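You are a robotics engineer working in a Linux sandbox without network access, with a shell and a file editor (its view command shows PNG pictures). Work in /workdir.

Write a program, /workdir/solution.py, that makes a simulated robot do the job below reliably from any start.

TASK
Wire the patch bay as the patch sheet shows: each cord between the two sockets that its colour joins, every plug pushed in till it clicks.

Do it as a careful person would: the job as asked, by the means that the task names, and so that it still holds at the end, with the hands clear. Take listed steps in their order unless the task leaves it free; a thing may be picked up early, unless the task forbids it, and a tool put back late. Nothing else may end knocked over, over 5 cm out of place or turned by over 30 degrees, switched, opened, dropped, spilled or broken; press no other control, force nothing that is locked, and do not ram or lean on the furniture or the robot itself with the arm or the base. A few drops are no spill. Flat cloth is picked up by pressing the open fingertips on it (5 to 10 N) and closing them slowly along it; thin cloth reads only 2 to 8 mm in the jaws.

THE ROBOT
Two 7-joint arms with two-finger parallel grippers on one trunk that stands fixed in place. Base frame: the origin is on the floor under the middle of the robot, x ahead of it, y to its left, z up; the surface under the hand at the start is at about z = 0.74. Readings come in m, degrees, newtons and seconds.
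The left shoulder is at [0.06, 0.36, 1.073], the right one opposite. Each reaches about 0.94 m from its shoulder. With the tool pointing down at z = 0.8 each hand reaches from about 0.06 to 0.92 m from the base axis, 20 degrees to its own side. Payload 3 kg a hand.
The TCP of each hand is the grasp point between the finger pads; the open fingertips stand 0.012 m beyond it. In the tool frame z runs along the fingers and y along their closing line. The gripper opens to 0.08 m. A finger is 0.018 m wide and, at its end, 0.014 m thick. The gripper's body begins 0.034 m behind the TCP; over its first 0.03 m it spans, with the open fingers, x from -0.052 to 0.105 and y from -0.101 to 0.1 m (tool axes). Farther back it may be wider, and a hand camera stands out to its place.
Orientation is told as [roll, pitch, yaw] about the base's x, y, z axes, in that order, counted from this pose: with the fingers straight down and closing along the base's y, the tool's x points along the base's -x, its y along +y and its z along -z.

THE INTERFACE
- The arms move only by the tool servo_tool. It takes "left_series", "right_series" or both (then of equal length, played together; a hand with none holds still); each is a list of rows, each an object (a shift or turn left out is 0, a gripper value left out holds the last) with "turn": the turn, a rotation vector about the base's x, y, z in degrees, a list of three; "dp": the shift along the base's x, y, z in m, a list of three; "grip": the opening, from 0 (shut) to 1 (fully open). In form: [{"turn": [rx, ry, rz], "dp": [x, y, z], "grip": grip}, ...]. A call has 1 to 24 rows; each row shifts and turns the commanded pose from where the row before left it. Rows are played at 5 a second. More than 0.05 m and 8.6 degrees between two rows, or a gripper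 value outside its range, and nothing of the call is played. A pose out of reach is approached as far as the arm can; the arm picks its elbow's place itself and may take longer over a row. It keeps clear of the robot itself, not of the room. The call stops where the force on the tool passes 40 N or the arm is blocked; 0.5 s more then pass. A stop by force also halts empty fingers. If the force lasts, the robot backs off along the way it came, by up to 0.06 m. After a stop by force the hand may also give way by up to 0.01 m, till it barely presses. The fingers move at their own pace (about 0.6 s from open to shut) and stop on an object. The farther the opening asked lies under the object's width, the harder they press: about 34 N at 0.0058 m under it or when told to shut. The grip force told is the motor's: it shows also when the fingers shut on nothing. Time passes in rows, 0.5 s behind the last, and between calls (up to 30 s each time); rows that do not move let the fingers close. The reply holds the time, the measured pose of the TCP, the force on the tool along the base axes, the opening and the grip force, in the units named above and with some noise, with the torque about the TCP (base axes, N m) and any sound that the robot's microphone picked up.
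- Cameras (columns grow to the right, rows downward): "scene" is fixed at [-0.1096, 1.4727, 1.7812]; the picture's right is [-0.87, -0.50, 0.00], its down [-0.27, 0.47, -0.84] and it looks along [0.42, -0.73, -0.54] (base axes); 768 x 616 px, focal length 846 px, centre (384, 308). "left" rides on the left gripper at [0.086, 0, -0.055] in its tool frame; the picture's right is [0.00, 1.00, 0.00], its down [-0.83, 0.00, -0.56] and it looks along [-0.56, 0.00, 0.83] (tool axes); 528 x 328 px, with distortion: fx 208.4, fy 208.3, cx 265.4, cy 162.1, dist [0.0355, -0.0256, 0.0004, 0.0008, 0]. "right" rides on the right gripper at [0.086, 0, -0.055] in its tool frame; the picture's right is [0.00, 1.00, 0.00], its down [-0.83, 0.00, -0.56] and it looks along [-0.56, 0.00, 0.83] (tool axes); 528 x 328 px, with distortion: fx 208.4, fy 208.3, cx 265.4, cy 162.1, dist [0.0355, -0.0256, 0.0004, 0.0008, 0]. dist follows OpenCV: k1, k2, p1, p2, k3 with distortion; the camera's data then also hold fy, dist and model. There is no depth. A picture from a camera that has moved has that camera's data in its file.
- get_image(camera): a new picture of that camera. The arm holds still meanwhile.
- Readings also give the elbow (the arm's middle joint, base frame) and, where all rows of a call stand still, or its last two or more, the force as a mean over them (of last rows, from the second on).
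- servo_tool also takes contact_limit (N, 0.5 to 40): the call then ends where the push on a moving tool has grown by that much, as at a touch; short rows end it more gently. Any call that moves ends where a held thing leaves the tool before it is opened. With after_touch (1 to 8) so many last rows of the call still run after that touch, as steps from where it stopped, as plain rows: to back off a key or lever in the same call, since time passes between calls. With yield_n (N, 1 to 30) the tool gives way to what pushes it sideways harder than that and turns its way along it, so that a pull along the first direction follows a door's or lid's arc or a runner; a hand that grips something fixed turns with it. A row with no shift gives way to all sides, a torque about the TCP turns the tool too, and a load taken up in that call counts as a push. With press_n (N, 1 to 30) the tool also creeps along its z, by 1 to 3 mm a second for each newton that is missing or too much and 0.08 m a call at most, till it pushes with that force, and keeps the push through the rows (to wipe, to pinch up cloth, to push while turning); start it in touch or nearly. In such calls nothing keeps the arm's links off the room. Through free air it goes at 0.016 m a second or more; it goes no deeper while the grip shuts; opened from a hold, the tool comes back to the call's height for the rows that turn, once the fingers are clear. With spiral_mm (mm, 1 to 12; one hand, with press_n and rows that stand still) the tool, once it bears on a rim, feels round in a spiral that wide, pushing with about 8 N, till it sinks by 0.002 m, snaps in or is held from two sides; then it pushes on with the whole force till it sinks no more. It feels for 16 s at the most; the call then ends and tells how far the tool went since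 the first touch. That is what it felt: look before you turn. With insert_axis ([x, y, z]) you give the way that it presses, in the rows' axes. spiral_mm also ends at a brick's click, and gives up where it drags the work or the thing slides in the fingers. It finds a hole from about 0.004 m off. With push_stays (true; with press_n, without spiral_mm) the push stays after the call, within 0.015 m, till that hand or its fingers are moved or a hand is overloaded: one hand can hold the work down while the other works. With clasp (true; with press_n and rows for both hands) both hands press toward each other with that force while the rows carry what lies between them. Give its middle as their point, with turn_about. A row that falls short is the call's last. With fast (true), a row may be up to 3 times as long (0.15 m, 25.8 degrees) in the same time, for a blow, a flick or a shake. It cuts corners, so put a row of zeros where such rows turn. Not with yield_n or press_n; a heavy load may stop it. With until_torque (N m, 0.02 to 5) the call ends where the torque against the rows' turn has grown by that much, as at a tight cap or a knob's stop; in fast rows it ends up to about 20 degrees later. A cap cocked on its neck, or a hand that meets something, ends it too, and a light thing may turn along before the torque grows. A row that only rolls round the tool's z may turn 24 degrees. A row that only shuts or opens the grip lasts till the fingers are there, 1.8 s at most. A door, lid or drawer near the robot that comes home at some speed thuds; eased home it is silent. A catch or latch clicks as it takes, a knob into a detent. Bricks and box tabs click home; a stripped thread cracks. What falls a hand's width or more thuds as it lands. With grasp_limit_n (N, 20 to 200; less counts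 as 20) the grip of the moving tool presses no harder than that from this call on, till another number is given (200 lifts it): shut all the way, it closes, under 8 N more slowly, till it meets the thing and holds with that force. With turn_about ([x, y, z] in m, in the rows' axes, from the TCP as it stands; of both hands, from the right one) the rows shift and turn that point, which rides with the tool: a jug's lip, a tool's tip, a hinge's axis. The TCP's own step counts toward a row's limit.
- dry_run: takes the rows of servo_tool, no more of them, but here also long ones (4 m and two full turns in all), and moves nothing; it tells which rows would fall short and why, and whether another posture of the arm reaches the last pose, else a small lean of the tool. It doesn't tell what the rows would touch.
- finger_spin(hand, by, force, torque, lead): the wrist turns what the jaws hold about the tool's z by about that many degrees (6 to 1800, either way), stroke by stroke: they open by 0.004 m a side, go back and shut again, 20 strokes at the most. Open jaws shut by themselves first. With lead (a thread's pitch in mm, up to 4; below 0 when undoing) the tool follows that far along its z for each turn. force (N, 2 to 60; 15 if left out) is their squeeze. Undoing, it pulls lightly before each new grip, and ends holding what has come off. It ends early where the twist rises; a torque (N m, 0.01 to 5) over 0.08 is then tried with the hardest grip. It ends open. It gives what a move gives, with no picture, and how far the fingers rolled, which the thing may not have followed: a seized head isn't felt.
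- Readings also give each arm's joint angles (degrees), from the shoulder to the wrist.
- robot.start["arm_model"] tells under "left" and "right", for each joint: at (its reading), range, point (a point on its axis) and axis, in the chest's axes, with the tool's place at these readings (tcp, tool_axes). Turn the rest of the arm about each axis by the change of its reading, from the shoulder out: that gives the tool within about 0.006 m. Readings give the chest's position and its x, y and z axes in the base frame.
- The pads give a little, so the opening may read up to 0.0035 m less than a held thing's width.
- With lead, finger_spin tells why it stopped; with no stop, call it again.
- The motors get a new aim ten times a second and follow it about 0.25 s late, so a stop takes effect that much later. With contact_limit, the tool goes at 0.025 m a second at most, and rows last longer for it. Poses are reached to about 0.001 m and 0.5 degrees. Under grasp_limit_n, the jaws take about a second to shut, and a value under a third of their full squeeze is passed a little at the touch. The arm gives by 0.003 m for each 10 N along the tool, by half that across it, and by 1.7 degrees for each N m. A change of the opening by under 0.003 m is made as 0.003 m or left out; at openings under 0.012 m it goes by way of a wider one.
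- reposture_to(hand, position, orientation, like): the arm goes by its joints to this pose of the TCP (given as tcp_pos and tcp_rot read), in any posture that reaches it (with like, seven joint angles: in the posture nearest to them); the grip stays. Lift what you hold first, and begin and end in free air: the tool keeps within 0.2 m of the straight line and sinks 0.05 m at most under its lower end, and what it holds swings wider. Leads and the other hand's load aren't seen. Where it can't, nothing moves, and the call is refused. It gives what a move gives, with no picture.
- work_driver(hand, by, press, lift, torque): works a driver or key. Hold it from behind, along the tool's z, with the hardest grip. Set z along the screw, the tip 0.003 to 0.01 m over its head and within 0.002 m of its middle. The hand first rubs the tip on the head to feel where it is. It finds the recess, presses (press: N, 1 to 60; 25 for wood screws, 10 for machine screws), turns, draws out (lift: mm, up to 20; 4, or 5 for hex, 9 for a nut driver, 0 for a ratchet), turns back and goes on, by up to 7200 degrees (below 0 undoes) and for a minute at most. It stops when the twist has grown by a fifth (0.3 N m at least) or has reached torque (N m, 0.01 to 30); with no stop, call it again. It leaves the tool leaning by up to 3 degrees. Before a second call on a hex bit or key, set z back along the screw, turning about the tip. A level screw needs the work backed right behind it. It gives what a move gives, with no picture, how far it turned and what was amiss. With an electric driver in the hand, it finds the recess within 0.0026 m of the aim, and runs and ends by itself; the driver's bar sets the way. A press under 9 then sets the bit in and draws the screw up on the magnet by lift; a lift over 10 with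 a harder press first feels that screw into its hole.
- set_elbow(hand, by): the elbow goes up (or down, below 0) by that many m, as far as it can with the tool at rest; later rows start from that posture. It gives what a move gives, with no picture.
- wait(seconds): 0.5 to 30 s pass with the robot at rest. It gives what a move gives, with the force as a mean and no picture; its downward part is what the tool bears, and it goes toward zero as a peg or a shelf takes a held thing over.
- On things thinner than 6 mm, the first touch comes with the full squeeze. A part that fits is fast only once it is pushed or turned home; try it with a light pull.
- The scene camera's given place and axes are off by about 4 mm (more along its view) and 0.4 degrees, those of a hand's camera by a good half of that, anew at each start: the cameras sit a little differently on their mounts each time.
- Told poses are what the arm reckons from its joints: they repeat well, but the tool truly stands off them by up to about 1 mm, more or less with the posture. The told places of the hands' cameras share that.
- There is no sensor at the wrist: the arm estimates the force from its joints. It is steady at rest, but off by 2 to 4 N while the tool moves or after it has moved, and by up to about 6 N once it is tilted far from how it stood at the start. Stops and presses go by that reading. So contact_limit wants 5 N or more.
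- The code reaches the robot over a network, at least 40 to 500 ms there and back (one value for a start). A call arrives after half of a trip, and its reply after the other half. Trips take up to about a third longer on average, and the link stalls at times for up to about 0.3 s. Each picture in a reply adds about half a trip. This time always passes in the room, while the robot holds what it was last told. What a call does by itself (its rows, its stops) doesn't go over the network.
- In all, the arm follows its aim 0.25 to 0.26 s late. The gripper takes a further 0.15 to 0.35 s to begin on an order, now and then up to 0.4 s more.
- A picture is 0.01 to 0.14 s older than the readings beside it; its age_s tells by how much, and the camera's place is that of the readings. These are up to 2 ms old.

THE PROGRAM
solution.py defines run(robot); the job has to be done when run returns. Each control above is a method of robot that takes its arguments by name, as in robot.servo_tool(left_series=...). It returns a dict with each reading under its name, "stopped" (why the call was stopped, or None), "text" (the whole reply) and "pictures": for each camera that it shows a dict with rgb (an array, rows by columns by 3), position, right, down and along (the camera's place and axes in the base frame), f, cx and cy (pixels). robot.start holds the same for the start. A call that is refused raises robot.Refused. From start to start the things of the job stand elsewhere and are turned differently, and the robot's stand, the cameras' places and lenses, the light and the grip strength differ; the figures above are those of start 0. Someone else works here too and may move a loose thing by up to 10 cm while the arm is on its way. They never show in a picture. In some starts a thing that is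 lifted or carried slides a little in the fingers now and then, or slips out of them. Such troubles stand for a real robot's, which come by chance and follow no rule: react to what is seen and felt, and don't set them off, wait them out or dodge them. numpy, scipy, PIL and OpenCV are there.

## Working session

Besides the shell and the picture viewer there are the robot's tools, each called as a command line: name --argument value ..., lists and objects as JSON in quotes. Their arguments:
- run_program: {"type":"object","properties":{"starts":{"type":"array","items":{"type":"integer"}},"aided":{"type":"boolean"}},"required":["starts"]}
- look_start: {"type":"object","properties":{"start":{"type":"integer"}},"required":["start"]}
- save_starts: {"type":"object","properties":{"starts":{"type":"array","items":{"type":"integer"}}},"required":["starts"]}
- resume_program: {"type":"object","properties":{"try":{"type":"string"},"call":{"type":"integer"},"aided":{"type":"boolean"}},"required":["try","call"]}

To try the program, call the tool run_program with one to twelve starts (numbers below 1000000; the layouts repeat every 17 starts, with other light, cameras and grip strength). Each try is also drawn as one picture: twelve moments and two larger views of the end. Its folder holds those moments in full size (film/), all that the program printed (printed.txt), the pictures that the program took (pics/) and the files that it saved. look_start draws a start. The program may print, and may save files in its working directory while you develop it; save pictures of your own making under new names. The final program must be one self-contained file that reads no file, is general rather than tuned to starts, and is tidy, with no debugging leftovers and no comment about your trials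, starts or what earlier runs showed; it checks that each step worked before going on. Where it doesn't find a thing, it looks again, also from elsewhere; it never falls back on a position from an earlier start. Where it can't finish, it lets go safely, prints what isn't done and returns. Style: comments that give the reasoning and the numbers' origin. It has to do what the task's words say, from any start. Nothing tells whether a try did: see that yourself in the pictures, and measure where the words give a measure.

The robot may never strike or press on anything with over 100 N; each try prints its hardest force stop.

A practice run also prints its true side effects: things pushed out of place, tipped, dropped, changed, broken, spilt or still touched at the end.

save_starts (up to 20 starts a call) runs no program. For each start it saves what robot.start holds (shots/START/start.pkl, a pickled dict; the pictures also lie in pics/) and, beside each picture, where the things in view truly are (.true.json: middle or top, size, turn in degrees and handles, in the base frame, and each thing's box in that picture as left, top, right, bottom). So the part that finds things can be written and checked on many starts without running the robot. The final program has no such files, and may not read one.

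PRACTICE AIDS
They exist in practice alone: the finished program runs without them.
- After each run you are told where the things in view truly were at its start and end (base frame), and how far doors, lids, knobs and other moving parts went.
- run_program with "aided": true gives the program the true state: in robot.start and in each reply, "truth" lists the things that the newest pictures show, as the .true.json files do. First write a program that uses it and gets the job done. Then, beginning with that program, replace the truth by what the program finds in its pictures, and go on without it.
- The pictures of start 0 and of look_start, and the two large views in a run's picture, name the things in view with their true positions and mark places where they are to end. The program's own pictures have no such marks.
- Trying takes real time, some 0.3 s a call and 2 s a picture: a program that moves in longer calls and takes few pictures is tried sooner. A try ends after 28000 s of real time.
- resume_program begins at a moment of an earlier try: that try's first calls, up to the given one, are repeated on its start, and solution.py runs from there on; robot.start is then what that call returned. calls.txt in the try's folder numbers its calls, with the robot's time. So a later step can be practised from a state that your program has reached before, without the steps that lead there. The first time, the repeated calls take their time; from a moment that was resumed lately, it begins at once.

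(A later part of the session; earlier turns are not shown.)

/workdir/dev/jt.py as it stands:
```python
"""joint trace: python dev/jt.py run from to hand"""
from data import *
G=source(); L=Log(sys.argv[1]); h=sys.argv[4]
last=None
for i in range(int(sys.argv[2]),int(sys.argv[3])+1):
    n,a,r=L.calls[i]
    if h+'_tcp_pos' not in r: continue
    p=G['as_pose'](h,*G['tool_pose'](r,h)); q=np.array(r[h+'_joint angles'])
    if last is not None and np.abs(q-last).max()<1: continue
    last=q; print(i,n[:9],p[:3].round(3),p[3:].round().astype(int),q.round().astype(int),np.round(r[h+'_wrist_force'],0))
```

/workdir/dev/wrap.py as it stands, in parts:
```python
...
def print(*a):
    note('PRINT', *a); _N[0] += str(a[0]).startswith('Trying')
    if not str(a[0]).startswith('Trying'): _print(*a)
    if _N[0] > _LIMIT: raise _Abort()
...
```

```bash
cd /workdir && cat dev/wrap.py dev/fall.sh dev/s.sh; cat dev/fake.py; sed -n 1,40p src/30_bay.py
```

```text
# ---- development wrapper (not part of the final program) ----
import pickle as _pk, time as _time, traceback as _tb
np.set_printoptions(precision=4, suppress=True, linewidth=250)
_LOG = []; _R = [None]
def _fmt(x):
    if isinstance(x, (float, np.floating)): return '%.3g' % x
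    if isinstance(x, np.ndarray): return '[' + ' '.join('%.4f' % v if abs(v) < 1 else '%.1f' % v for v in x.ravel()) + ']'
    if isinstance(x, (list, tuple)): return '(' + ', '.join(map(_fmt, x)) + ')'
    return str(x)
def note(*a):
    _R[0].out.write('#%d t%.0f ' % (len(_LOG), _R[0].t) + ' '.join(map(_fmt, a)) + '\n'); _R[0].out.flush()
def tag(rig, hand, tag, held):
    rig.robot.tag(tag, held); r = rig.robot.last
    if 'truth' in r:
        tcp, T = tool_pose(rig.reading, hand); mine = tcp + T @ held.at(0.008); A = np.c_[held.pin, [0, 1, 0], np.cross([0, 1, 0], held.pin)]
        for t in r['truth']:
            if t['name'] == held.colour + ' cord plug' and np.linalg.norm(mine - t['centre']) < .025:
                note('  true', tag, np.round((t['centre'] - mine) @ T @ A * 1e3, 1), t.get('tilt'), round(angle_between(T @ held.pin, -UP)))
def truth(rig, colour, spot):
    for t in rig.robot.last.get('truth', []):
        if t['name'] == colour + ' cord plug' and np.linalg.norm(spot - t['centre']) < .15: note('  is', np.array(t['centre']) - spot, t.get('tilt'))
def peek(rig, hand, name, held):
    rig.picture(hand); tag(rig, hand, name, held)
    if name == 'hover': scene(rig)
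def scene(rig): rig.robot.get_image(camera="scene")
_LIMIT = 12; _N = [0]
class _Abort(Exception): pass
class _Rec:
    def __init__(s, robot):
        s.robot, s.start, s.Refused, s.t = robot, robot.start, robot.Refused, 0
        s.out = open('notes.txt', 'w'); s.f = open('log.pkl', 'wb'); _pk.dump(('start', {}, dict(robot.start)), s.f)
    def tag(s, tag, held): _pk.dump(('tag', dict(tag=tag, colour=held.colour, middle=held.middle, pin=held.pin), {}), s.f); s.f.flush()
    def __getattr__(s, name):
        def call(**k):
            r = s.last = getattr(s.robot, name)(**k); _LOG.append(name); s.t = r.get('time', s.t)
            if s.t > 2600: raise _Abort()
            d = dict(r); d.pop('text', None) if name != 'dry_run' else None
            d['pictures'] = {c: dict(p, rgb=cv2.imencode('.png', p['rgb'])[1]) for c, p in r.get('pictures', {}).items()}
            _pk.dump((name, k, d), s.f); s.f.flush()
            if name == 'servo_tool' and (r['stopped'] or r.get('heard')) and 'press_n' not in k and not (k.get('contact_limit') in (8, 28, 31) and 'as much as' in str(r['stopped'])): note('  stop/sound', r['stopped'], r.get('heard'))
            return r
        return call
_run = run; _print = print
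def print(*a):
    note('PRINT', *a); _N[0] += str(a[0]).startswith('Trying')
    if not str(a[0]).startswith('Trying'): _print(*a)
    if _N[0] > _LIMIT: raise _Abort()
def run(robot):
    _R[0] = _Rec(robot); t = _time.time()
    try: _run(_R[0])
    except _Abort: _print('aborted')
    except Exception: note(_tb.format_exc()); raise
    finally: note('real %.0f s' % (_time.time() - t))
#!/bin/bash
cd /workdir; export OMP_NUM_THREADS=1
(timeout 570 python dev/fake.py "$@" 0 1 2 3 4 5 6 7 8 > /tmp/a.txt 2>&1 & timeout 570 python dev/fake.py "$@" 9 10 11 12 13 14 15 16 > /tmp/b.txt 2>&1; wait); cat /tmp/a.txt /tmp/b.txt > /tmp/ab.txt
#!/bin/bash
# short notes: dev/s.sh run [exclude]
sed 's/the force on the tool changed by as much as was asked; the commanded pose now lies on the row.s line, as far along as the tool got/LIM/; s/PRINT Trying again: //; s/stopped in row/r/; s/stop.sound//; s/the commanded pose is now the measured one//' /workdir/runs/$1/notes.txt | grep -v -E "None snap|did not arrive \(r |${2:-peck|grip|close|hanging \(}" | sed -E 's/([0-9]\.[0-9]{3})[0-9]/\1/g; s/\.000//g' | cut -c1-${W:-170}
"""kinematic fake of the robot with stubbed perception: python dev/fake.py [-v] [-f rate] layouts"""
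from data import *
import time, traceback
args=sys.argv[1:]; VERB='-v' in args; args=[a for a in args if a!='-v']
RATE=0; TRACE=None; GAP=float(os.environ.get('GAP',.015))
if '-t' in args: i=args.index('-t'); TRACE=int(args[i+1]),int(args[i+2]),args[i+3]; del args[i:i+4]
if '-f' in args: i=args.index('-f'); RATE=float(args[i+1]); del args[i:i+2]
G=source(); globals().update({k:v for k,v in G.items() if not k.startswith('__')})
lay,wiring=pickle.load(open('dev/lay.pkl','rb')); STOCK=pickle.load(open('dev/stock.pkl','rb'))
def where():
    return '/'.join(f.name for f in traceback.extract_stack() if f.filename=='sol' and f.name not in('run','wire','advance','call','play','servo','go','move','carry'))
class Fake:
    Refused=KeyError
    def __init__(s,n):
        s.start=pickle.load(open(f'shots/{n}/start.pkl','rb')); s.arms={h:Arm(s.start,h) for h in SIDE}
        s.q={h:np.array(s.start[h+'_joint angles'],float)[None] for h in SIDE}; s.w={h:.08 for h in SIDE}; s.t=0; s.n=0; s.flags={}; s.job=None
        s.rng=np.random.default_rng(n)
    def tp(s,h):
        _,_,p,T=s.arms[h].forward(s.q[h]); return p[0],T[0]
    def reply(s,**k):
        r=dict(stopped=None,time=s.t); s.n+=1
        for h in SIDE:
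            p,T=s.tp(h); r[h+'_tcp_pos']=p; r[h+'_tcp_rot']=Rotation.from_matrix(T@FINGERS_DOWN).as_euler('xyz',degrees=True)
            r[h+'_gripper_width']=s.w[h]; r[h+'_joint angles']=s.q[h][0].copy(); r[h+'_wrist_force']=np.zeros(3); r[h+'_elbow']=s.arms[h].forward(s.q[h])[0][0,3]
        if TRACE and TRACE[0]<=s.n<=TRACE[1]:
            print(s.n,where()[-28:].rjust(28),*[f"{as_pose(h,*s.tp(h))[:3].round(2)} {as_pose(h,*s.tp(h))[3:].round().astype(int)} {s.q[h][0].round().astype(int)}" for h in SIDE if h[0] in TRACE[2]])
        r.update(k); return r
    def flag(s,what,h,val):
        k=(s.job.colour,h[0],where(),what)
        if k not in s.flags or abs(val)>abs(s.flags[k][0]): s.flags[k]=(val,s.n,as_pose(h,*s.tp(h)),s.q[h][0].round())
    def check(s,h,miss):
        q=s.q[h][0]; pts=s.arms[h].forward(s.q[h])[0][0]
        if miss>.01: s.flag('miss',h,miss)
        if q[3]>171: s.flag('q4',h,q[3])
        if abs(q[4])>158: s.flag('q5',h,q[4])
        if q[5]<-10: s.flag('q6',h,q[5])
        if q[6]<-204 or q[6]>114: s.flag('q7',h,q[6])
        if pts[3,2]<.95: s.flag('elbow',h,1/pts[3,2])
        if pts[4,2]<.85: s.flag('wristlow',h,1/pts[4,2])
        j=s.job
        if j.sheet is not None:
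            room=s.room(); pose=as_pose(h,*s.tp(h))[None]; c=room.clearance(pose,s.w[h])[0]
            if c<0.001 and not (h in j.holds or s.w[h]<.03) or c<-.0075 or (c<0.001 and s.bare.clearance(pose,s.w[h])[0]<.001): s.flag('touch',h,c-1e-3)
        if np.linalg.norm(s.tp('left')[0]-s.tp('right')[0])<.5:
            g=arm_gap(G,s.arms,{k:s.q[k][0] for k in SIDE},s.w)
            if g[0]<GAP: s.flag('gap '+g[1],h,g[0]-1)
        if len(j.holds)==2:
            d=np.linalg.norm(s.tp('left')[0]-s.tp('right')[0])
            if d>.36 and 'take_hanging' not in where() and 'side_by_side' not in where() or d>.41: s.flag('taut',h,d)
        elif len(j.holds)==1 and h in j.holds:
            for k in j.goals.values():
                if k in j.seated:
                    d=np.linalg.norm(s.tp(h)[0]-j.bay.socket(k)-SEATED_HEIGHT*UP)
                    if d>.35: s.flag('taut',h,d)
    def room(s):
        key=tuple(s.job.seated)
        if getattr(s,'key',None)!=key: s.key=key; s._room=s.job.bare_room(); s.bare=Room(s.job.bay,s.job.sheet,{})
        return s._room
    def servo_tool(s,press_n=None,contact_limit=None,spiral_mm=None,insert_axis=None,**series):
        assert set(series)<={'left_series','right_series'},series
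        n={len(v) for v in series.values()}; assert len(n)==1; n=n.pop(); assert 1<=n<=24
        cmd={k[:-7]:list(s.tp(k[:-7])) for k in series}; extra={}
        if press_n:
            h,=cmd; s.t+=4
            if press_n>20 and s.rng.random()>2*RATE: extra['heard']='snap'; cmd[h][0]=cmd[h][0]-DETENT*UP
        if contact_limit in (28,31):
            n=7; extra['stopped']='touch'; s.t+=2
            if s.rng.random()>2*RATE: extra['heard']='snap'
            else: n=1
        elif contact_limit: s.t+=max(sum(max(np.linalg.norm(r['dp'])/.025-.2,0) for r in v) for v in series.values())
        if contact_limit==20 and 'find_hole' not in where() and s.rng.random()<RATE/3: n=n//2+1; extra['stopped']='taut'
        if contact_limit==12 and 'release' in where() and s.rng.random()<RATE: n=n//2+1; extra['stopped']='touch'
        for i in range(n):
            for h,c in cmd.items():
                row=series[h+'_series'][i]; dp=np.array(row.get('dp',[0,0,0])); t=np.array(row.get('turn',[0,0,0]))
                assert np.linalg.norm(dp)<=.05 and np.linalg.norm(t)<=8.6,row
                if 'grip' in row:
                    assert 0<=row['grip']<=1
                    s.w[h]=row['grip']*.08 or ((.0045 if s.w[h]<.0145 else .0135) if s.rng.random()>RATE else 0.)
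                c[0]=c[0]+dp; c[1]=Rotation.from_rotvec(t,degrees=True).as_matrix()@c[1]
                goal=as_pose(h,*c)[None]
                for _ in range(3 if i<n-1 else 8): s.q[h],_,miss=s.arms[h].towards(s.q[h],goal)
                s.check(h,miss[0])
                if h in s.job.holds and s.rng.random()<RATE/150 and not press_n:
                    s.w[h]=0.; s.t+=.2*i+.8; return s.reply(stopped='the held thing left the tool')
        s.t+=.2*n+.8
        return s.reply(**extra)
    def set_elbow(s,hand,by):
        A=s.arms[hand]; goal=as_pose(hand,*s.tp(hand))[None]; z0=A.forward(s.q[hand])[0][0,3,2]
        for _ in range(200):
            z=A.forward(s.q[hand]+np.r_[np.zeros((1,7)),np.eye(7)*.1])[0][:,3,2]
            if z[0]>z0+by: break
            q=s.q[hand]+unit(z[1:]-z[0])
            for _ in range(2): q=A.towards(q,goal)[0]
            s.q[hand]=q
        s.t+=3; return s.reply()
    def reposture_to(s,hand,position,orientation,like):
        s.q[hand]=np.array(like)[None]; s.t+=2.5; r=s.reply()
        assert np.abs(Rotation.from_euler('xyz',orientation,degrees=True).as_matrix()@FINGERS_DOWN-s.tp(hand)[1]).max()<.02
        return r
class V:
    def __init__(s,h): s.hand=h
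    def remount(s,m): pass
def trial(n):
    F=Fake(n); o,y,so,sy=lay[n]; bay=Bay(*o,y); sheet=Sheet(*so,sy,30); loose,cords=STOCK[n]
    def note(*a):
        if VERB: print('#%d'%F.n,*a)
        elif a[0] in('swing','stray','elbow'): F.flag(a[0],a[1],1)
    def find_plugs(views,colour):
        if 'find_hanging' in where(): return [hanging(views)]
        return [Plug(c,m,p,.8) for c,m,p in loose if c==colour]
    def hanging(views,spot=None):
        r=np.random.default_rng(F.job.hangings+len(F.job.seated)*7+n*100+F.n//50)
        return Plug(F.job.colour,F.job.station(views[0].hand)+r.normal(size=3)*[.015,.015,.008]+.07*UP,-UP+r.normal(size=3)*.15,.8)
    Rig.picture=lambda s,h:(setattr(F,'t',F.t+.5),V(h))[1]
    G.update(note=note,peek=lambda*a:0,scene=lambda*a:0,find_bay=lambda v:bay,fit_bay=lambda b,v:(bay,{h:np.zeros(6) for h in SIDE}),read_sheet=lambda v:(sheet,wiring),
      add_evidence=lambda*a:0,find_plugs=find_plugs,trace_cords=lambda*a:{c:p for c,p in cords.items() if c not in F.job.seated.values()},refine=lambda v,p,*a,**k:Plug(p.colour,p.middle,p.pin,.8),
      find_hanging_white=hanging,follow_cord=lambda v,p:p.at(TAIL)+np.cumsum([.008*unit(-p.pin*.8**i+UP*(1-.8**i)) for i in range(25)],0),plug_shows=lambda*a:F.rng.random()<.6,find_socket=lambda*a:None,
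      print=lambda*a:print('   ',F.n,F.job.colour,*a))
    init=Job.__init__
    def mine(s,r): init(s,r); F.job=s
    Job.__init__=mine; t=time.time()
    try: G['run'](F)
    finally: Job.__init__=init
    print(f'== {n}: calls {F.n} sim {F.t:.0f} cpu {time.time()-t:.0f}')
    for k,v in F.flags.items(): print('     ',*k,'%.3f'%v[0],v[1],v[2][:3].round(2),v[2][3:].round().astype(int),v[3].astype(int))
for n in map(int,args): trial(n)


# ---------------------------------------------------------------------------
# The patch bay, and the cameras' mounts
# ---------------------------------------------------------------------------

BACK, FRONT = 0, 1            # rows; a socket is (row, column), column 0 at the robot's left
COLUMNS = 8
PITCH, ROW_GAP = 0.043, 0.056                 # socket spacing, measured in pictures like all sizes here
BAY_HALF = np.array([0.066, 0.185])           # half depth and half length of the case
BAY_TOP = TABLE + 0.048
LABEL_BAND = (0.044, 0.060)                   # distance of the cream label strips from the middle line
SOCKETS = list(itertools.product((BACK, FRONT), range(COLUMNS)))


class Frame:
    """A level frame: x points away from the robot, y to its left."""

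    def __init__(self, x, y, z, yaw):
        self.origin, self.yaw, self.axes = np.array([x, y, z]), yaw, turn(UP, yaw)

    def world(self, local):
        return self.origin + np.asarray(local, float) @ self.axes.T

    def local(self, points):
        return (np.asarray(points, float) - self.origin) @ self.axes


class Bay(Frame):
    """The origin is the middle of the top face."""

    def socket(self, socket):
        row, column = socket
        return self.world([(0.5 - row) * ROW_GAP, ((COLUMNS - 1) / 2 - column) * PITCH, 0])


def from_above(view, image, xs, ys, z):
    return view.look_up(image, grid(xs, ys, [z])[:, :, 0])
```

```bash
cd /workdir && W=150 dev/s.sh 021_start47 | head -60; cat dev/lv.py; cat dev/data.py
```

```text
#30 t46 pick green (0.826, 0.826) [0.406 0.281 0.747] right [160.2 -16.0 0] -74 0.028 3.52 False
#48 t84 take left [42.8 46.7 12.0] -66 0.016 6.05
#55 t107    r 12 (left hand): LIM None
#55 t107 short right [0.394 -0.038 1.1 184.5 18.4 -0.400] [0.400 -0.049 1.1 180.0 20.0 0] [32.7 -22.2 13.7 143.7 -9.5 44.1 -132.5]
#56 t112    r 5 (right hand): LIM None
#56 t112 short right [0.399 -0.035 1.0 182.9 20.1 -1.1] [0.400 -0.049 0.930 180.0 20.0 0] [29.2 -14.6 16.7 149.6 -17.5 29.9 -123.1]
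#61 t131    None thud
#73 t155 take left [51.5 50.0 6.2] -66 0.016 3.72
#81 t180    r 13 (right hand): LIM None
#81 t180 short right [0.395 -0.038 1.1 184.9 18.2 -0.300] [0.400 -0.049 1.1 180.0 20.0 0] [31.4 -22.3 14.8 143.7 -8.7 44.2 -133.5]
#82 t184    r 5 (right hand): LIM None
#82 t184 short right [0.398 -0.036 1.0 183.4 20.0 -0.600] [0.400 -0.049 0.930 180.0 20.0 0] [28.5 -16.1 17.6 149.0 -15.4 32.0 -125.3]
#87 t204    None thud
#99 t228 take left [51.9 49.4 6.7] -66 0.018 3.27
#107 t244    r 4 (left hand): the held thing left the tool;  None
#107 t244 short right [0.360 -0.009 1.1 207.0 -0.300 0.200] [0.400 -0.049 1.1 180.0 20.0 0] [38.4 -17.7 9.9 126.0 3.0 71.7 -160.2]
#109 t248 elbow left 0.031 [-80.6 28.2 112.4 148.2 -1.2 42.7 92.5] [14.4 -11.4 18.4 146.1 37.3 51.4 64.2] 016
#109 t248 swing left [-80.6 28.2 112.4 148.2 -1.2 42.7 92.5] [14.4 -11.4 18.4 146.1 37.3 51.4 64.2]
#122 t278 take left [39.4 46.9 9.5] -66 0.017 3.91
#130 t303    r 14 (left hand): LIM None
#130 t303 short right [0.395 -0.039 1.1 184.0 18.9 -0.600] [0.400 -0.049 1.1 180.0 20.0 0] [30.5 -22.6 15.8 144.2 -8.8 43.4 -132.6]
#131 t307    r 5 (right hand): LIM None
#131 t307 short right [0.398 -0.036 1.0 182.8 20.5 -0.900] [0.400 -0.049 0.930 180.0 20.0 0] [27.2 -15.7 18.8 149.6 -16.3 30.6 -123.9]
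#136 t327    None thud
#148 t350 take left [40.4 48.0 10.8] -66 0.019 3.51
#157 t376    r 14 (right hand): LIM None
#157 t376 short right [0.395 -0.038 1.1 183.8 19.0 -0.500] [0.400 -0.049 1.1 180.0 20.0 0] [29.9 -22.7 16.5 144.0 -8.6 43.6 -132.5]
#158 t381    r 5 (left hand): LIM None
#158 t381 short right [0.397 -0.036 1.0 182.8 20.3 -0.800] [0.400 -0.049 0.930 180.0 20.0 0] [26.7 -15.6 19.5 149.5 -15.8 30.7 -124.2]
#163 t400    None thud
#174 t422 take left [40.2 48.7 10.5] -66 0.017 3.57
#182 t446    r 12 (right hand): LIM None
#182 t446 short right [0.389 -0.030 1.1 189.1 14.9 -0.500] [0.400 -0.049 1.1 180.0 20.0 0] [31.9 -22.2 14.7 140.8 -4.1 48.6 -140.7]
#183 t451    None thud
#196 t475 take left [39.4 47.8 9.6] -66 0.018 3.61
#204 t500    r 14 (right hand): LIM None
#204 t500 short right [0.396 -0.040 1.1 183.9 19.0 -0.200] [0.400 -0.049 1.1 180.0 20.0 0] [28.9 -22.7 17.2 144.0 -8.4 43.7 -132.9]
#205 t504    r 5 (left hand): LIM None
#205 t504 short right [0.398 -0.037 1.0 183.1 20.1 -0.700] [0.400 -0.049 0.930 180.0 20.0 0] [26.1 -15.9 19.9 149.3 -14.9 31.2 -125.4]
#210 t523    None thud
#222 t547 take left [39.7 48.1 10.0] -66 0.018 3.56
#230 t564    r 5 (left hand): the held thing left the tool;  None
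#230 t564 short right [0.364 -0.013 1.1 204.9 1.7 0.200] [0.400 -0.049 1.1 180.0 20.0 0] [36.1 -18.8 11.6 128.3 3.0 68.6 -158.8]
#232 t568 elbow left 0.025 [-85.8 23.9 116.3 146.9 4.5 47.2 80.1] [13.6 -10.9 16.9 145.1 34.2 54.9 57.8] 058
#232 t568 swing left [-85.8 23.9 116.3 146.9 4.5 47.2 80.1] [13.6 -10.9 16.9 145.1 34.2 54.9 57.8]
#235 t575    None thud
#246 t599 take left [39.6 49.5 10.0] -66 0.018 3.44
#254 t624    r 14 (left hand): LIM None
#254 t624 short right [0.396 -0.038 1.1 183.7 19.1 -0.400] [0.400 -0.049 1.1 180.0 20.0 0] [28.8 -22.5 17.4 144.0 -8.4 43.3 -132.6]
#255 t628    r 5 (left hand): LIM None
#255 t628 short right [0.399 -0.036 1.0 182.8 20.4 -1.1] [0.400 -0.049 0.930 180.0 20.0 0] [25.6 -15.2 20.3 149.7 -15.8 29.7 -124.3]
#260 t648    None thud
#272 t671 take left [40.2 48.3 10.6] -66 0.018 3.5
#280 t696    r 14 (right hand): LIM None
#280 t696 short right [0.396 -0.038 1.1 183.7 18.9 -0.200] [0.400 -0.049 1.1 180.0 20.0 0] [28.4 -22.5 17.9 143.8 -8.2 43.7 -132.6]
#281 t701    r 5 (left hand): LIM None
#281 t701 short right [0.399 -0.036 1.0 182.7 20.3 -0.600] [0.400 -0.049 0.930 180.0 20.0 0] [25.1 -15.4 20.9 149.4 -15.7 30.7 -124.2]
#286 t720    None thud
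#298 t744 take left [39.5 48.8 9.8] -66 0.018 3.41
#306 t769    r 14 (right hand): LIM None
# lv.py run i,j,k|a-b cols [scale]
from data import *
L=Log(sys.argv[1]); idx=[]
for t in sys.argv[2].split(','):
    idx+=L.pics(*map(int,t.split('-'))) if '-' in t else [min(L.pics(),key=lambda i:abs(i-int(t)+0.1))]
k=float(sys.argv[4]) if len(sys.argv)>4 else 1; ims=[]
for i in idx:
    c,p=L.pic(i); im=p['rgb']
    if c=='scene':
        q=(np.array([float(os.environ.get("X",0.62)),L.reading(i)['left_tcp_pos'][1]*0+float(os.environ.get('Y',0)),float(os.environ.get("Z",0.85))])-p['position']); u=p['cx']+p['f']*q@p['right']/(q@p['along']); v=p['cy']+p['f']*q@p['down']/(q@p['along'])
        z=p['f']/(q@p['along'])*0.75/528
        im=cv2.warpAffine(im,np.array([[z,0,u-264*z],[0,z,v-164*z]]),(528,328),flags=cv2.WARP_INVERSE_MAP|cv2.INTER_CUBIC)
    im=np.clip(im*(135/np.percentile(im,60)),0,255).astype(np.uint8) if np.percentile(im,60)<110 and np.percentile(im,60)>60 else im
    im=cv2.resize(im,None,fx=k,fy=k,interpolation=cv2.INTER_CUBIC if k>1 else cv2.INTER_AREA)
    cv2.putText(im,f"{i} {c} {L.tags.get(i,{}).get('tag','')}",(5,18),0,0.6,(255,255,0),2); ims.append(im)
save('m',tile(ims,int(sys.argv[3])))
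import pickle,glob,os,sys
import numpy as np, cv2
np.set_printoptions(precision=4,suppress=True,linewidth=170)
def source(upto='99'):
    g={}
    exec(compile(''.join(open(f).read() for f in sorted(glob.glob('/workdir/src/*.py')) if os.path.basename(f)[:2]<=upto),'sol','exec'),g); return g
from scipy.spatial.transform import Rotation
def survey(s,G):
    d=glob.glob(f'/workdir/runs/00[67]_start{s}')[0]; out=[]
    st=pickle.load(open(f'/workdir/shots/{s}/start.pkl','rb'))
    for f in sorted(glob.glob(d+'/shot*.pkl')):
        p=pickle.load(open(f,'rb')); h=p['cam']
        v0=G['View'](st['pictures'][h],h,st,np.zeros(6)); v=G['View'](p,h,st,np.zeros(6))
        T=v.axes.T@v0.axes@v0.tool; t=v.place+v.axes.T@v0.axes@(v0.tcp-v0.place)
        rd={h+'_tcp_pos':t,h+'_tcp_rot':Rotation.from_matrix(T@G['FINGERS_DOWN']).as_euler('xyz',degrees=True),h+'_gripper_width':0.08}
        v=G['View'](p,h,rd,np.zeros(6)); v.tag=p['tag']; v.truth=p['read']['truth']; out.append(v)
    return out
def save(name,rgb): cv2.imwrite('/workdir/v/'+name+'.png',np.clip(rgb,0,255).astype(np.uint8)[:,:,::-1])
def tile(ims,cols):
    ims=list(ims)
    while len(ims)%cols: ims.append(np.zeros_like(ims[0]))
    return np.vstack([np.hstack(ims[i:i+cols]) for i in range(0,len(ims),cols)])
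class Log:
    """calls[i] = (name, args, reply) numbered as in notes.txt; tags[i] = tag dict of picture i"""
    def __init__(s,run):
        s.dir=glob.glob(f'/workdir/runs/{run}*')[0]; s.calls=[]; s.tags={}
        with open(s.dir+'/log.pkl','rb') as f:
            while True:
                try: c=pickle.load(f)
                except Exception: break
                if c[0]=='tag': s.tags[len(s.calls)-1]=c[1]
                else: s.calls.append(c)
    def pic(s,i):
        c,p=next(iter(s.calls[i][2]['pictures'].items())); return c,dict(p,rgb=cv2.imdecode(p['rgb'],1))
    def pics(s,a=1,b=10**6): return [i for i in range(max(a,1),min(b+1,len(s.calls))) if s.calls[i][0]=='get_image']
    def reading(s,i):
        while 'left_tcp_pos' not in s.calls[i][2]: i-=1
        return s.calls[i][2]
    def view(s,i,G,mounts=None):
        c,p=s.pic(i); return G['View'](p,c,s.reading(i),mounts[c] if mounts else np.zeros(6))
    def job(s,G):
        """replay the survey"""
        class Fake:
            start=s.calls[0][2]; Refused=KeyError; n=0
            def __getattr__(f,name):
                def call(**k):
                    f.n+=1; nm,a,r=s.calls[f.n]
                    assert nm==name,(f.n,nm,name)
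                    return dict(r,pictures={c:dict(p,rgb=cv2.imdecode(p['rgb'],1)) for c,p in r['pictures'].items()})
                return call
            def tag(f,*a): pass
        j=G['Job'](Fake()); j.survey(); return j
def bulk(G,arm,q):
    """spheres (centres, radii, names) of forearm and wrist"""
    P,A,tcp,T=[x[0] for x in arm.forward(np.asarray(q,float)[None])]
    el,w=P[3],P[5]; f=A[4]*np.sign(A[4]@(w-el)); z=T[:,2]; a7=tcp+z*((w-tcp)@z)
    C=[w-f*t for t in np.linspace(.2,.38,5)]+[w-f*t+A[5]*.085 for t in np.linspace(0,.2,7)]+[w+A[5]*t for t in (.04,0.0)]+[(w+a7)/2,a7-z*.01,a7+z*.04]
    return np.array(C),np.array([.06]*5+list(np.linspace(.066,.04,7))+[.055]*2+[.05,.048,.064]),['fore']*5+['plate']*7+['wrist']*5,tcp,T
def arm_gap(G,arms,q,w):
    B={h:bulk(G,arms[h],q[h]) for h in arms}; best=(9,'')
    d=np.linalg.norm(B['left'][0][:,None]-B['right'][0],axis=2)-B['left'][1][:,None]-B['right'][1]; best=(d.min(),'arms')
    for h,o in(('left','right'),('right','left')):
        C,R,N,_,_=B[h]; boxes=G['hand_boxes'](w[o])
        d=G['distances']((C-B[o][3])@B[o][4],boxes)-R; best=min(best,(d.min(),h[0]+N[d.argmin()]))
        pts=np.concatenate([m+(G['grid']((-1,1),(-1,0,1),(-1,1)).reshape(-1,3)*hf)@ax.T for m,hf,ax in G['hand_boxes'](w[h])]); pts=np.r_[pts,pts*[1,-1,1]]
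        best=min(best,(G['distances']((pts@B[h][4].T+B[h][3]-B[o][3])@B[o][4],boxes).min(),'hands'))
    return best
```

```bash
cd /workdir && X=0.45 Y=0.08 Z=0.98 python dev/lv.py 021_start47 40-52 3 && ls runs/021_start47 runs/021_start47/film; python dev/jt.py 021_start47 46 57 left; python dev/jt.py 021_start47 46 57 right
```

```text
runs/021_start47:
calls.txt
film
film.png
log.pkl
notes.txt
pics
printed.txt
solution.py

runs/021_start47/film:
00_0s.png
01_34s.png
02_61s.png
03_107s.png
04_148s.png
05_214s.png
06_272s.png
07_376s.png
08_472s.png
09_659s.png
10_783s.png
11_912s.png
46 servo_too [0.356 0.123 0.935] [-54 -25   0] [ 52 -20  -9 172  30   3 -41] [-0.  1. -2.]
49 servo_too [0.39  0.245 0.87 ] [42 10  0] [ 15  -7   3 162  18  32  44] [ 0.  4. -2.]
50 servo_too [0.447 0.082 0.852] [43 47 12] [ 16  27   8 119  33  72  40] [-2.  3. -1.]
51 servo_too [0.387 0.045 0.827] [43 47 12] [ 21  25  10 127  39  64  39] [-0.  1. -1.]
55 servo_too [0.45  0.177 1.045] [73 60  3] [  4  -7   0 139  57  82  48] [-2. -3. -4.]
56 servo_too [0.452 0.182 0.976] [75 58  3] [  4  -1   0 142  59  74  41] [-2. -5. -5.]
57 servo_too [0.452 0.183 0.776] [75  1  0] [ 34  20  -7 148  18  12  85] [ 1.  3. -2.]
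46 servo_too [0.349 0.002 1.17 ] [215  -6   0] [  42  -14    8  118    3   81 -166] [ 0.  0. -0.]
55 servo_too [ 0.395 -0.038  1.085] [184  18   0] [  33  -22   14  144  -10   44 -132] [1. 6. 2.]
56 servo_too [ 0.399 -0.035  1.006] [183  20  -1] [  29  -15   17  150  -18   30 -123] [-1.  6.  3.]
```

View /workdir/v/m.png

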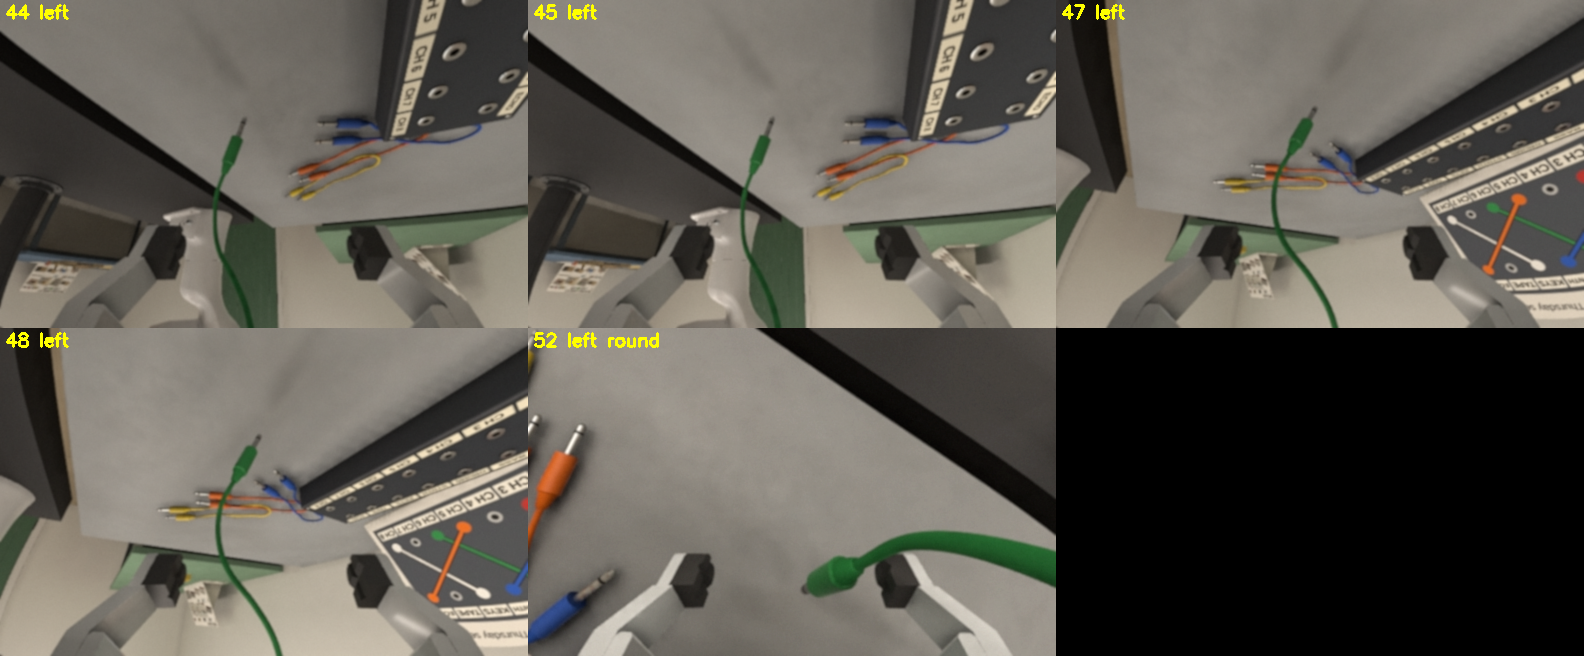

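```bash
cd /workdir && python -c "
import cv2,numpy as np
ims=[cv2.imread('runs/021_start47/film/'+f) for f in ['03_107s.png','07_376s.png','08_472s.png','10_783s.png']]
print(ims[0].shape)
cv2.imwrite('v/m.png',np.vstack([np.hstack(ims[:2]),np.hstack(ims[2:])]))"
```

```text
(400, 640, 3)
```

View /workdir/v/m.png

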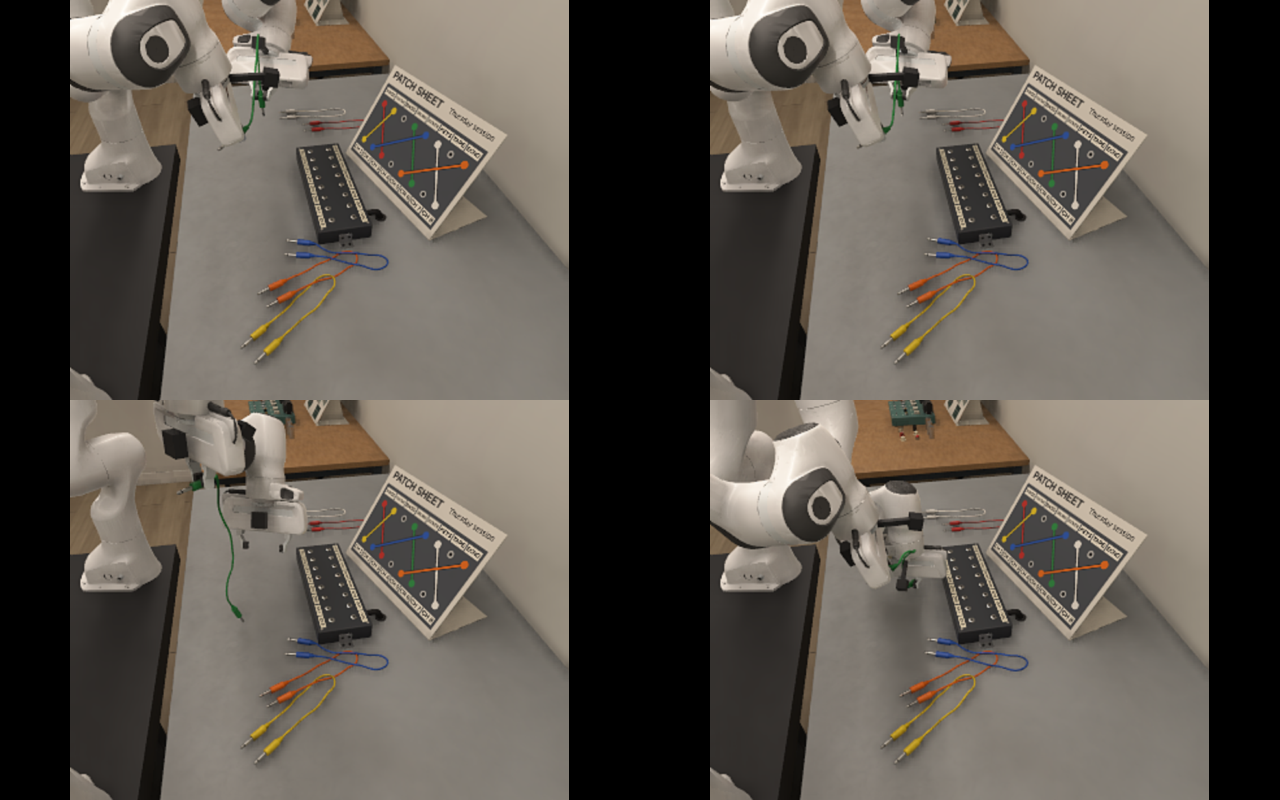

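```bash
cd /workdir && W=150 dev/s.sh 021_start48 "peck|hanging \(" | head -24; W=150 dev/s.sh 021_start48 | tail -22; X=0.6 Y=0.0 Z=0.8 python dev/lv.py 021_start48 27-48 3
```

```text
#32 t49 pick green (0.872, 0.83) [0.538 0.227 0.747] left [-143.3 -24.0 0] -66 0.028 7.11 False
#35 t57 close 0.828 [-0.865 1.1 0] 0.769
#38 t62 grip 0.013
#51 t87 take right [159.8 72.6 -5.5] -74 0.029 2.09
#59 t100 grip 0.012
#66 t138 plan green (0, 3) left 67.5 -66.1 True 2.13
#71 t145 ease [-0.500 0.700 -15.6]
#74 t150 grip 0.013
#76 t155 push 0 -0.0033 (-7.1, 1.6, 5.3) r 19 (left hand): LIM snap
#82 t181 plan green (1, 5) right 165 -74 False 1.7
#87 t190 push 0 -0.0012 (-0.4, -3.2, -0.1) r 17 (right hand): LIM snap
#96 t216 pick blue (0.839, 0.831) [0.476 -0.199 0.747] right [10.8 0 -0] 90 0.028 9.51 False
#98 t220 close 0.719 [-0.274 0.893 -0] 0.184
#101 t225 grip 0.012
#113 t246 the blue plug was not seen hanging still.
#131 t287 take left [-183.2 83.8 -17.3] -66 0.027 3.25
#136 t298 grip 0.013
#156 t356 take right [-40.2 40.2 -30.4] -66 0.016 7.36
#161 t367 grip 0.013
#166 t404 plan blue (0, 4) right -60 -66 True 2.16
#173 t414 grip 0.013
#175 t419 push 0 -0.0012 (-2.5, -2.3, 2.1) r 19 (right hand): LIM snap
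#181 t445 plan blue (1, 1) left -165 -66 False 1.41
#205 t475 grip 0.013
#253 t603 push 0 -0.0022 (-1.2, -0.3, 0.2) r 19 (right hand): LIM snap
#260 t634 plan white (1, 7) left -165 -66.4 False 0.907
#267 t645 push 0 0.0034 (3.6, 2.2, -2.2) r 19 (left hand): LIM snap
#276 t669 pick yellow (0.802, 0.8) [0.401 -0.399 0.747] right [152.3 -24.0 0] -66 0.028 2.81 False
#294 t704 take left [91.8 67.2 1.9] -66 0.017 3.37
#305 t753 plan yellow (0, 1) left 67.5 -66 True 2.12
#326 t808 plan yellow (1, 0) right 158 -66.1 False 1.21
#331 t815 ease [0.200 -0.500 -14.9]
#336 t825 push 0 -0.0016 (0.3, -1.6, 0) r 19 (right hand): LIM snap
#345 t851 there is no room to take a red plug.
#354 t870 there is no room to take a red plug.
#368 t899 there is no room to take a red plug.
#382 t927 there is no room to take a red plug.
#397 t957 there is no room to take a red plug.
#411 t985 there is no room to take a red plug.
#425 t1014 there is no room to take a red plug.
#440 t1046 there is no room to take a red plug.
#454 t1076 there is no room to take a red plug.
#468 t1106 there is no room to take a red plug.
#483 t1138 there is no room to take a red plug.
#497 t1168 there is no room to take a red plug.
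#497 t1168 real 2071 s
```

View /workdir/v/m.png

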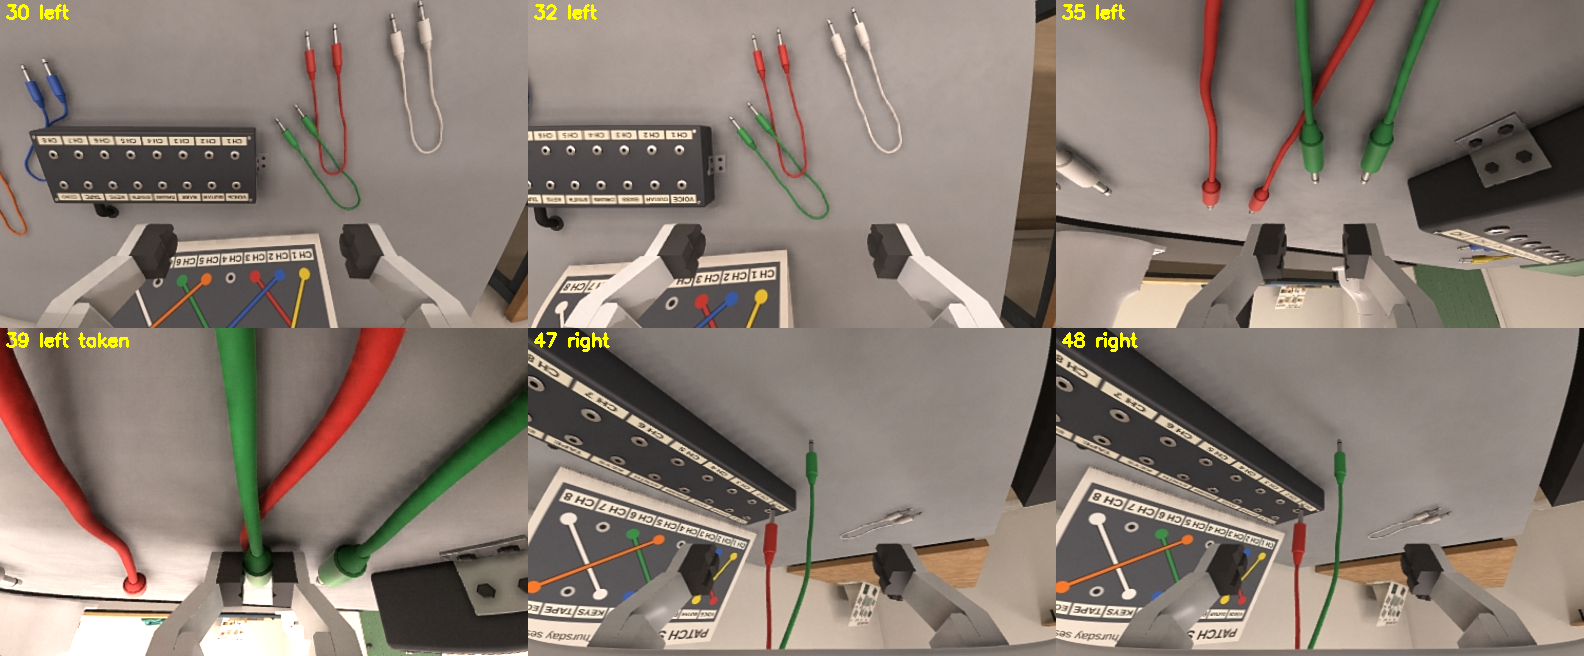

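```bash
cd /workdir && W=150 dev/s.sh 021_start44 "grip|close|hanging \(" | sed -n 14,75p
```

```text
#149 t367 peck [1.1 -0.300 -19.3] 1 [1.0 0 0]
#154 t376 push 0 0.0058 (-2.2, -2.4, 4.4) r 12 (right hand): LIM 
#159 t384 push 1 -018 (0, 1, 3.7) r 18 (right hand): LIM snap
#165 t410 plan blue (1, 1) left -165 -74 False 1.6
#169 t416 peck [-0.700 -0.300 -18.1] 1 [-0.500 0 0]
#170 t420 push 0 -0.0012 (-2.8, 4.3, 4) r 18 (left hand): LIM snap
#179 t444 pick white (0.894, 0.89) [0.584 0.440 0.747] left [-190.2 -24.0 0] -66 0.028 1.9 False
#198 t483 take right [-79.7 66.5 -5.2] -66 0.015 2.81
#209 t532 plan white (0, 5) right -67.5 -66 True 2.02
#213 t537 peck [0.700 -0.600 -12.2] 0.998 [0.500 0 0]
#214 t538 ease [0.700 -0.100 -18.1]
#219 t548 push 0 -0.0022 (-2.6, -1.3, 6.5) r 18 (right hand): LIM snap
#226 t579 plan white (1, 7) left -165 -65.9 False 0.868
#231 t585 peck [-0.200 -0.200 -11.2] 0.995 [0 0 0]
#232 t586 ease [-0.100 -0.200 -15.1]
#237 t596 push 0 0.0028 (-3.1, 2.1, 5.3) r 19 (left hand): LIM 
#242 t604 push 1 0.0058 (-2.2, 2.8, 3.8) r 15 (left hand): LIM 
#247 t616 press 30 r 2 (left hand): it sank and bears again, or is held from two sides;  [0 -0 -0 -0.700 -0.500 -1.1] None
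#252 t623 push 3 0.0088 (-1.8, 2, 3.6) r 15 (left hand): LIM 
#257 t631 push 4 0.0068 (-2, 2.5, 6.3) r 15 (left hand): LIM 
#257 t631 the white plug did not click.
#271 t669    None pop
#283 t694 take left [-126.3 58.6 26.6] -66 0.022 2.82
#296 t746 plan white (0, 5) right -75 -46 False 0.257
#300 t750 peck [-0.200 -0.300 -3.3] 0.427 [0 0 0.500]
#303 t755 peck [-0.900 -0.900 -12.5] 1 [-0.500 -0.500 0.500]
#304 t756 ease [-0.500 -0.500 -16.1]
#309 t765 push 0 -0.0022 (-3.5, -0.7, 6.2) r 19 (right hand): LIM snap
#315 t796 plan white (1, 7) left -165 -66 False 0.867
#320 t802 peck [-0.300 -0.400 -13.7] 1 [-0.500 0 0]
#321 t803 ease [-0.500 0.100 -14.7]
#326 t814 push 0 -018 (-4.9, 4.4, 2.4) r 19 (left hand): LIM 
#331 t821 push 1 0.0068 (-0.7, 0, 1.7) r 15 (left hand): LIM 
#336 t838 press 30 r 2 (left hand): it sank and bears again, or is held from two sides;  [-0.001 -0 -0 0.200 1.4 -0.900] None
#341 t846 push 3 0.0098 (-1.5, 1.1, 5.2) r 15 (left hand): LIM 
#346 t854 push 4 0.0068 (-1.9, 0.7, 4.7) r 15 (left hand): LIM 
#346 t854 the white plug did not click.
#361 t893    None pop
#373 t918 the white cord hangs in the hand's way.
#390 t958 the white plug was not seen hanging still.
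#406 t998 the white plug was not seen hanging still.
#423 t1045 the white cord hangs in the hand's way.
#441 t1087 pick white (0.883, 0.73) [0.430 -0.088 0.747] left [-221.0 -16.0 0] -74 0.028 4.69 False
#460 t1128 the white plug was not seen hanging still.
#478 t1173 the white plug was not seen hanging still.
#498 t1220 pick white (0.909, 0.867) [0.407 0.022 0.747] left [-167.7 -16.0 0] -74 0.028 4.45 False
#517 t1257 the white plug was not seen hanging still.
#533 t1298 the white plug was not seen hanging still.
#549 t1339 the white plug was not seen hanging still.
#568 t1382 pick white (0.895, 0.871) [0.470 0.128 0.749] left [-53.1 -14.6 -0] -66 0.028 2.54 False
#587 t1417 take right [-97.4 36.5 -48.7] -58 0.018 10
#595 t1444    r 2 (right hand): the held thing left the tool;  thud
#595 t1444 short right [0.545 -0.159 1.1 -74.4 58.1 0.500] [0.689 -0.198 1.1 -75.0 58.0 0] [12.2 3.0 -7.5 123.3 58.6 79.3 53.5]
#609 t1474 the white plug was not seen hanging still.
#609 t1474 real 2985 s
```

```bash
cd /workdir && X=0.63 Y=-0.2 Z=0.82 python dev/lv.py 021_start44 91-98,226-262,315-319 3 && python dev/jt.py 021_start44 226 262 left
```

```text
226 servo_too [ 0.624 -0.204  0.854] [-164   66    1] [ 58  58  -5  72 -80  57 -56] [-1. -0. -2.]
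229 servo_too [ 0.625 -0.204  0.854] [-165   66   -1] [ 57  58  -5  72 -79  57 -57] [-1. -0. -2.]
230 servo_too [ 0.624 -0.203  0.854] [-164   66    1] [ 58  58  -5  72 -80  57 -56] [-1. -1. -2.]
231 servo_too [ 0.624 -0.203  0.833] [-165   66    0] [ 58  61  -5  70 -80  57 -56] [-0. -1. -4.]
234 servo_too [ 0.628 -0.202  0.825] [-165   46    1] [ 48  59   5  70 -66  50 -71] [-1. -1. -0.]
237 servo_too [ 0.628 -0.202  0.818] [-164   46    0] [ 48  60   4  69 -66  50 -71] [-3.  2.  5.]
247 servo_too [ 0.63  -0.202  0.82 ] [-166   45   -1] [ 48  60   5  68 -64  51 -73] [-2.  2.  4.]
249 servo_too [ 0.629 -0.202  0.823] [-165   46    0] [ 48  60   4  69 -65  50 -71] [-1.  0. -1.]
258 servo_too [ 0.587 -0.213  0.851] [-166   66    0] [ 61  56  -5  76 -79  59 -54] [ 0.  1. -0.]
259 servo_too [ 0.5   -0.213  0.79 ] [-165    0    0] [ 31  57  28  80 -30  51 -98] [ 2.  1. -1.]
261 servo_too [ 0.5   -0.213  0.98 ] [-165    0    0] [  28   41   34   79  -23   67 -101] [ 0.  0. -1.]
262 servo_too [0.46  0.245 0.98 ] [-96 -62   1] [ -35   -4   29  146   66   76 -143] [-2.  2. -0.]
```

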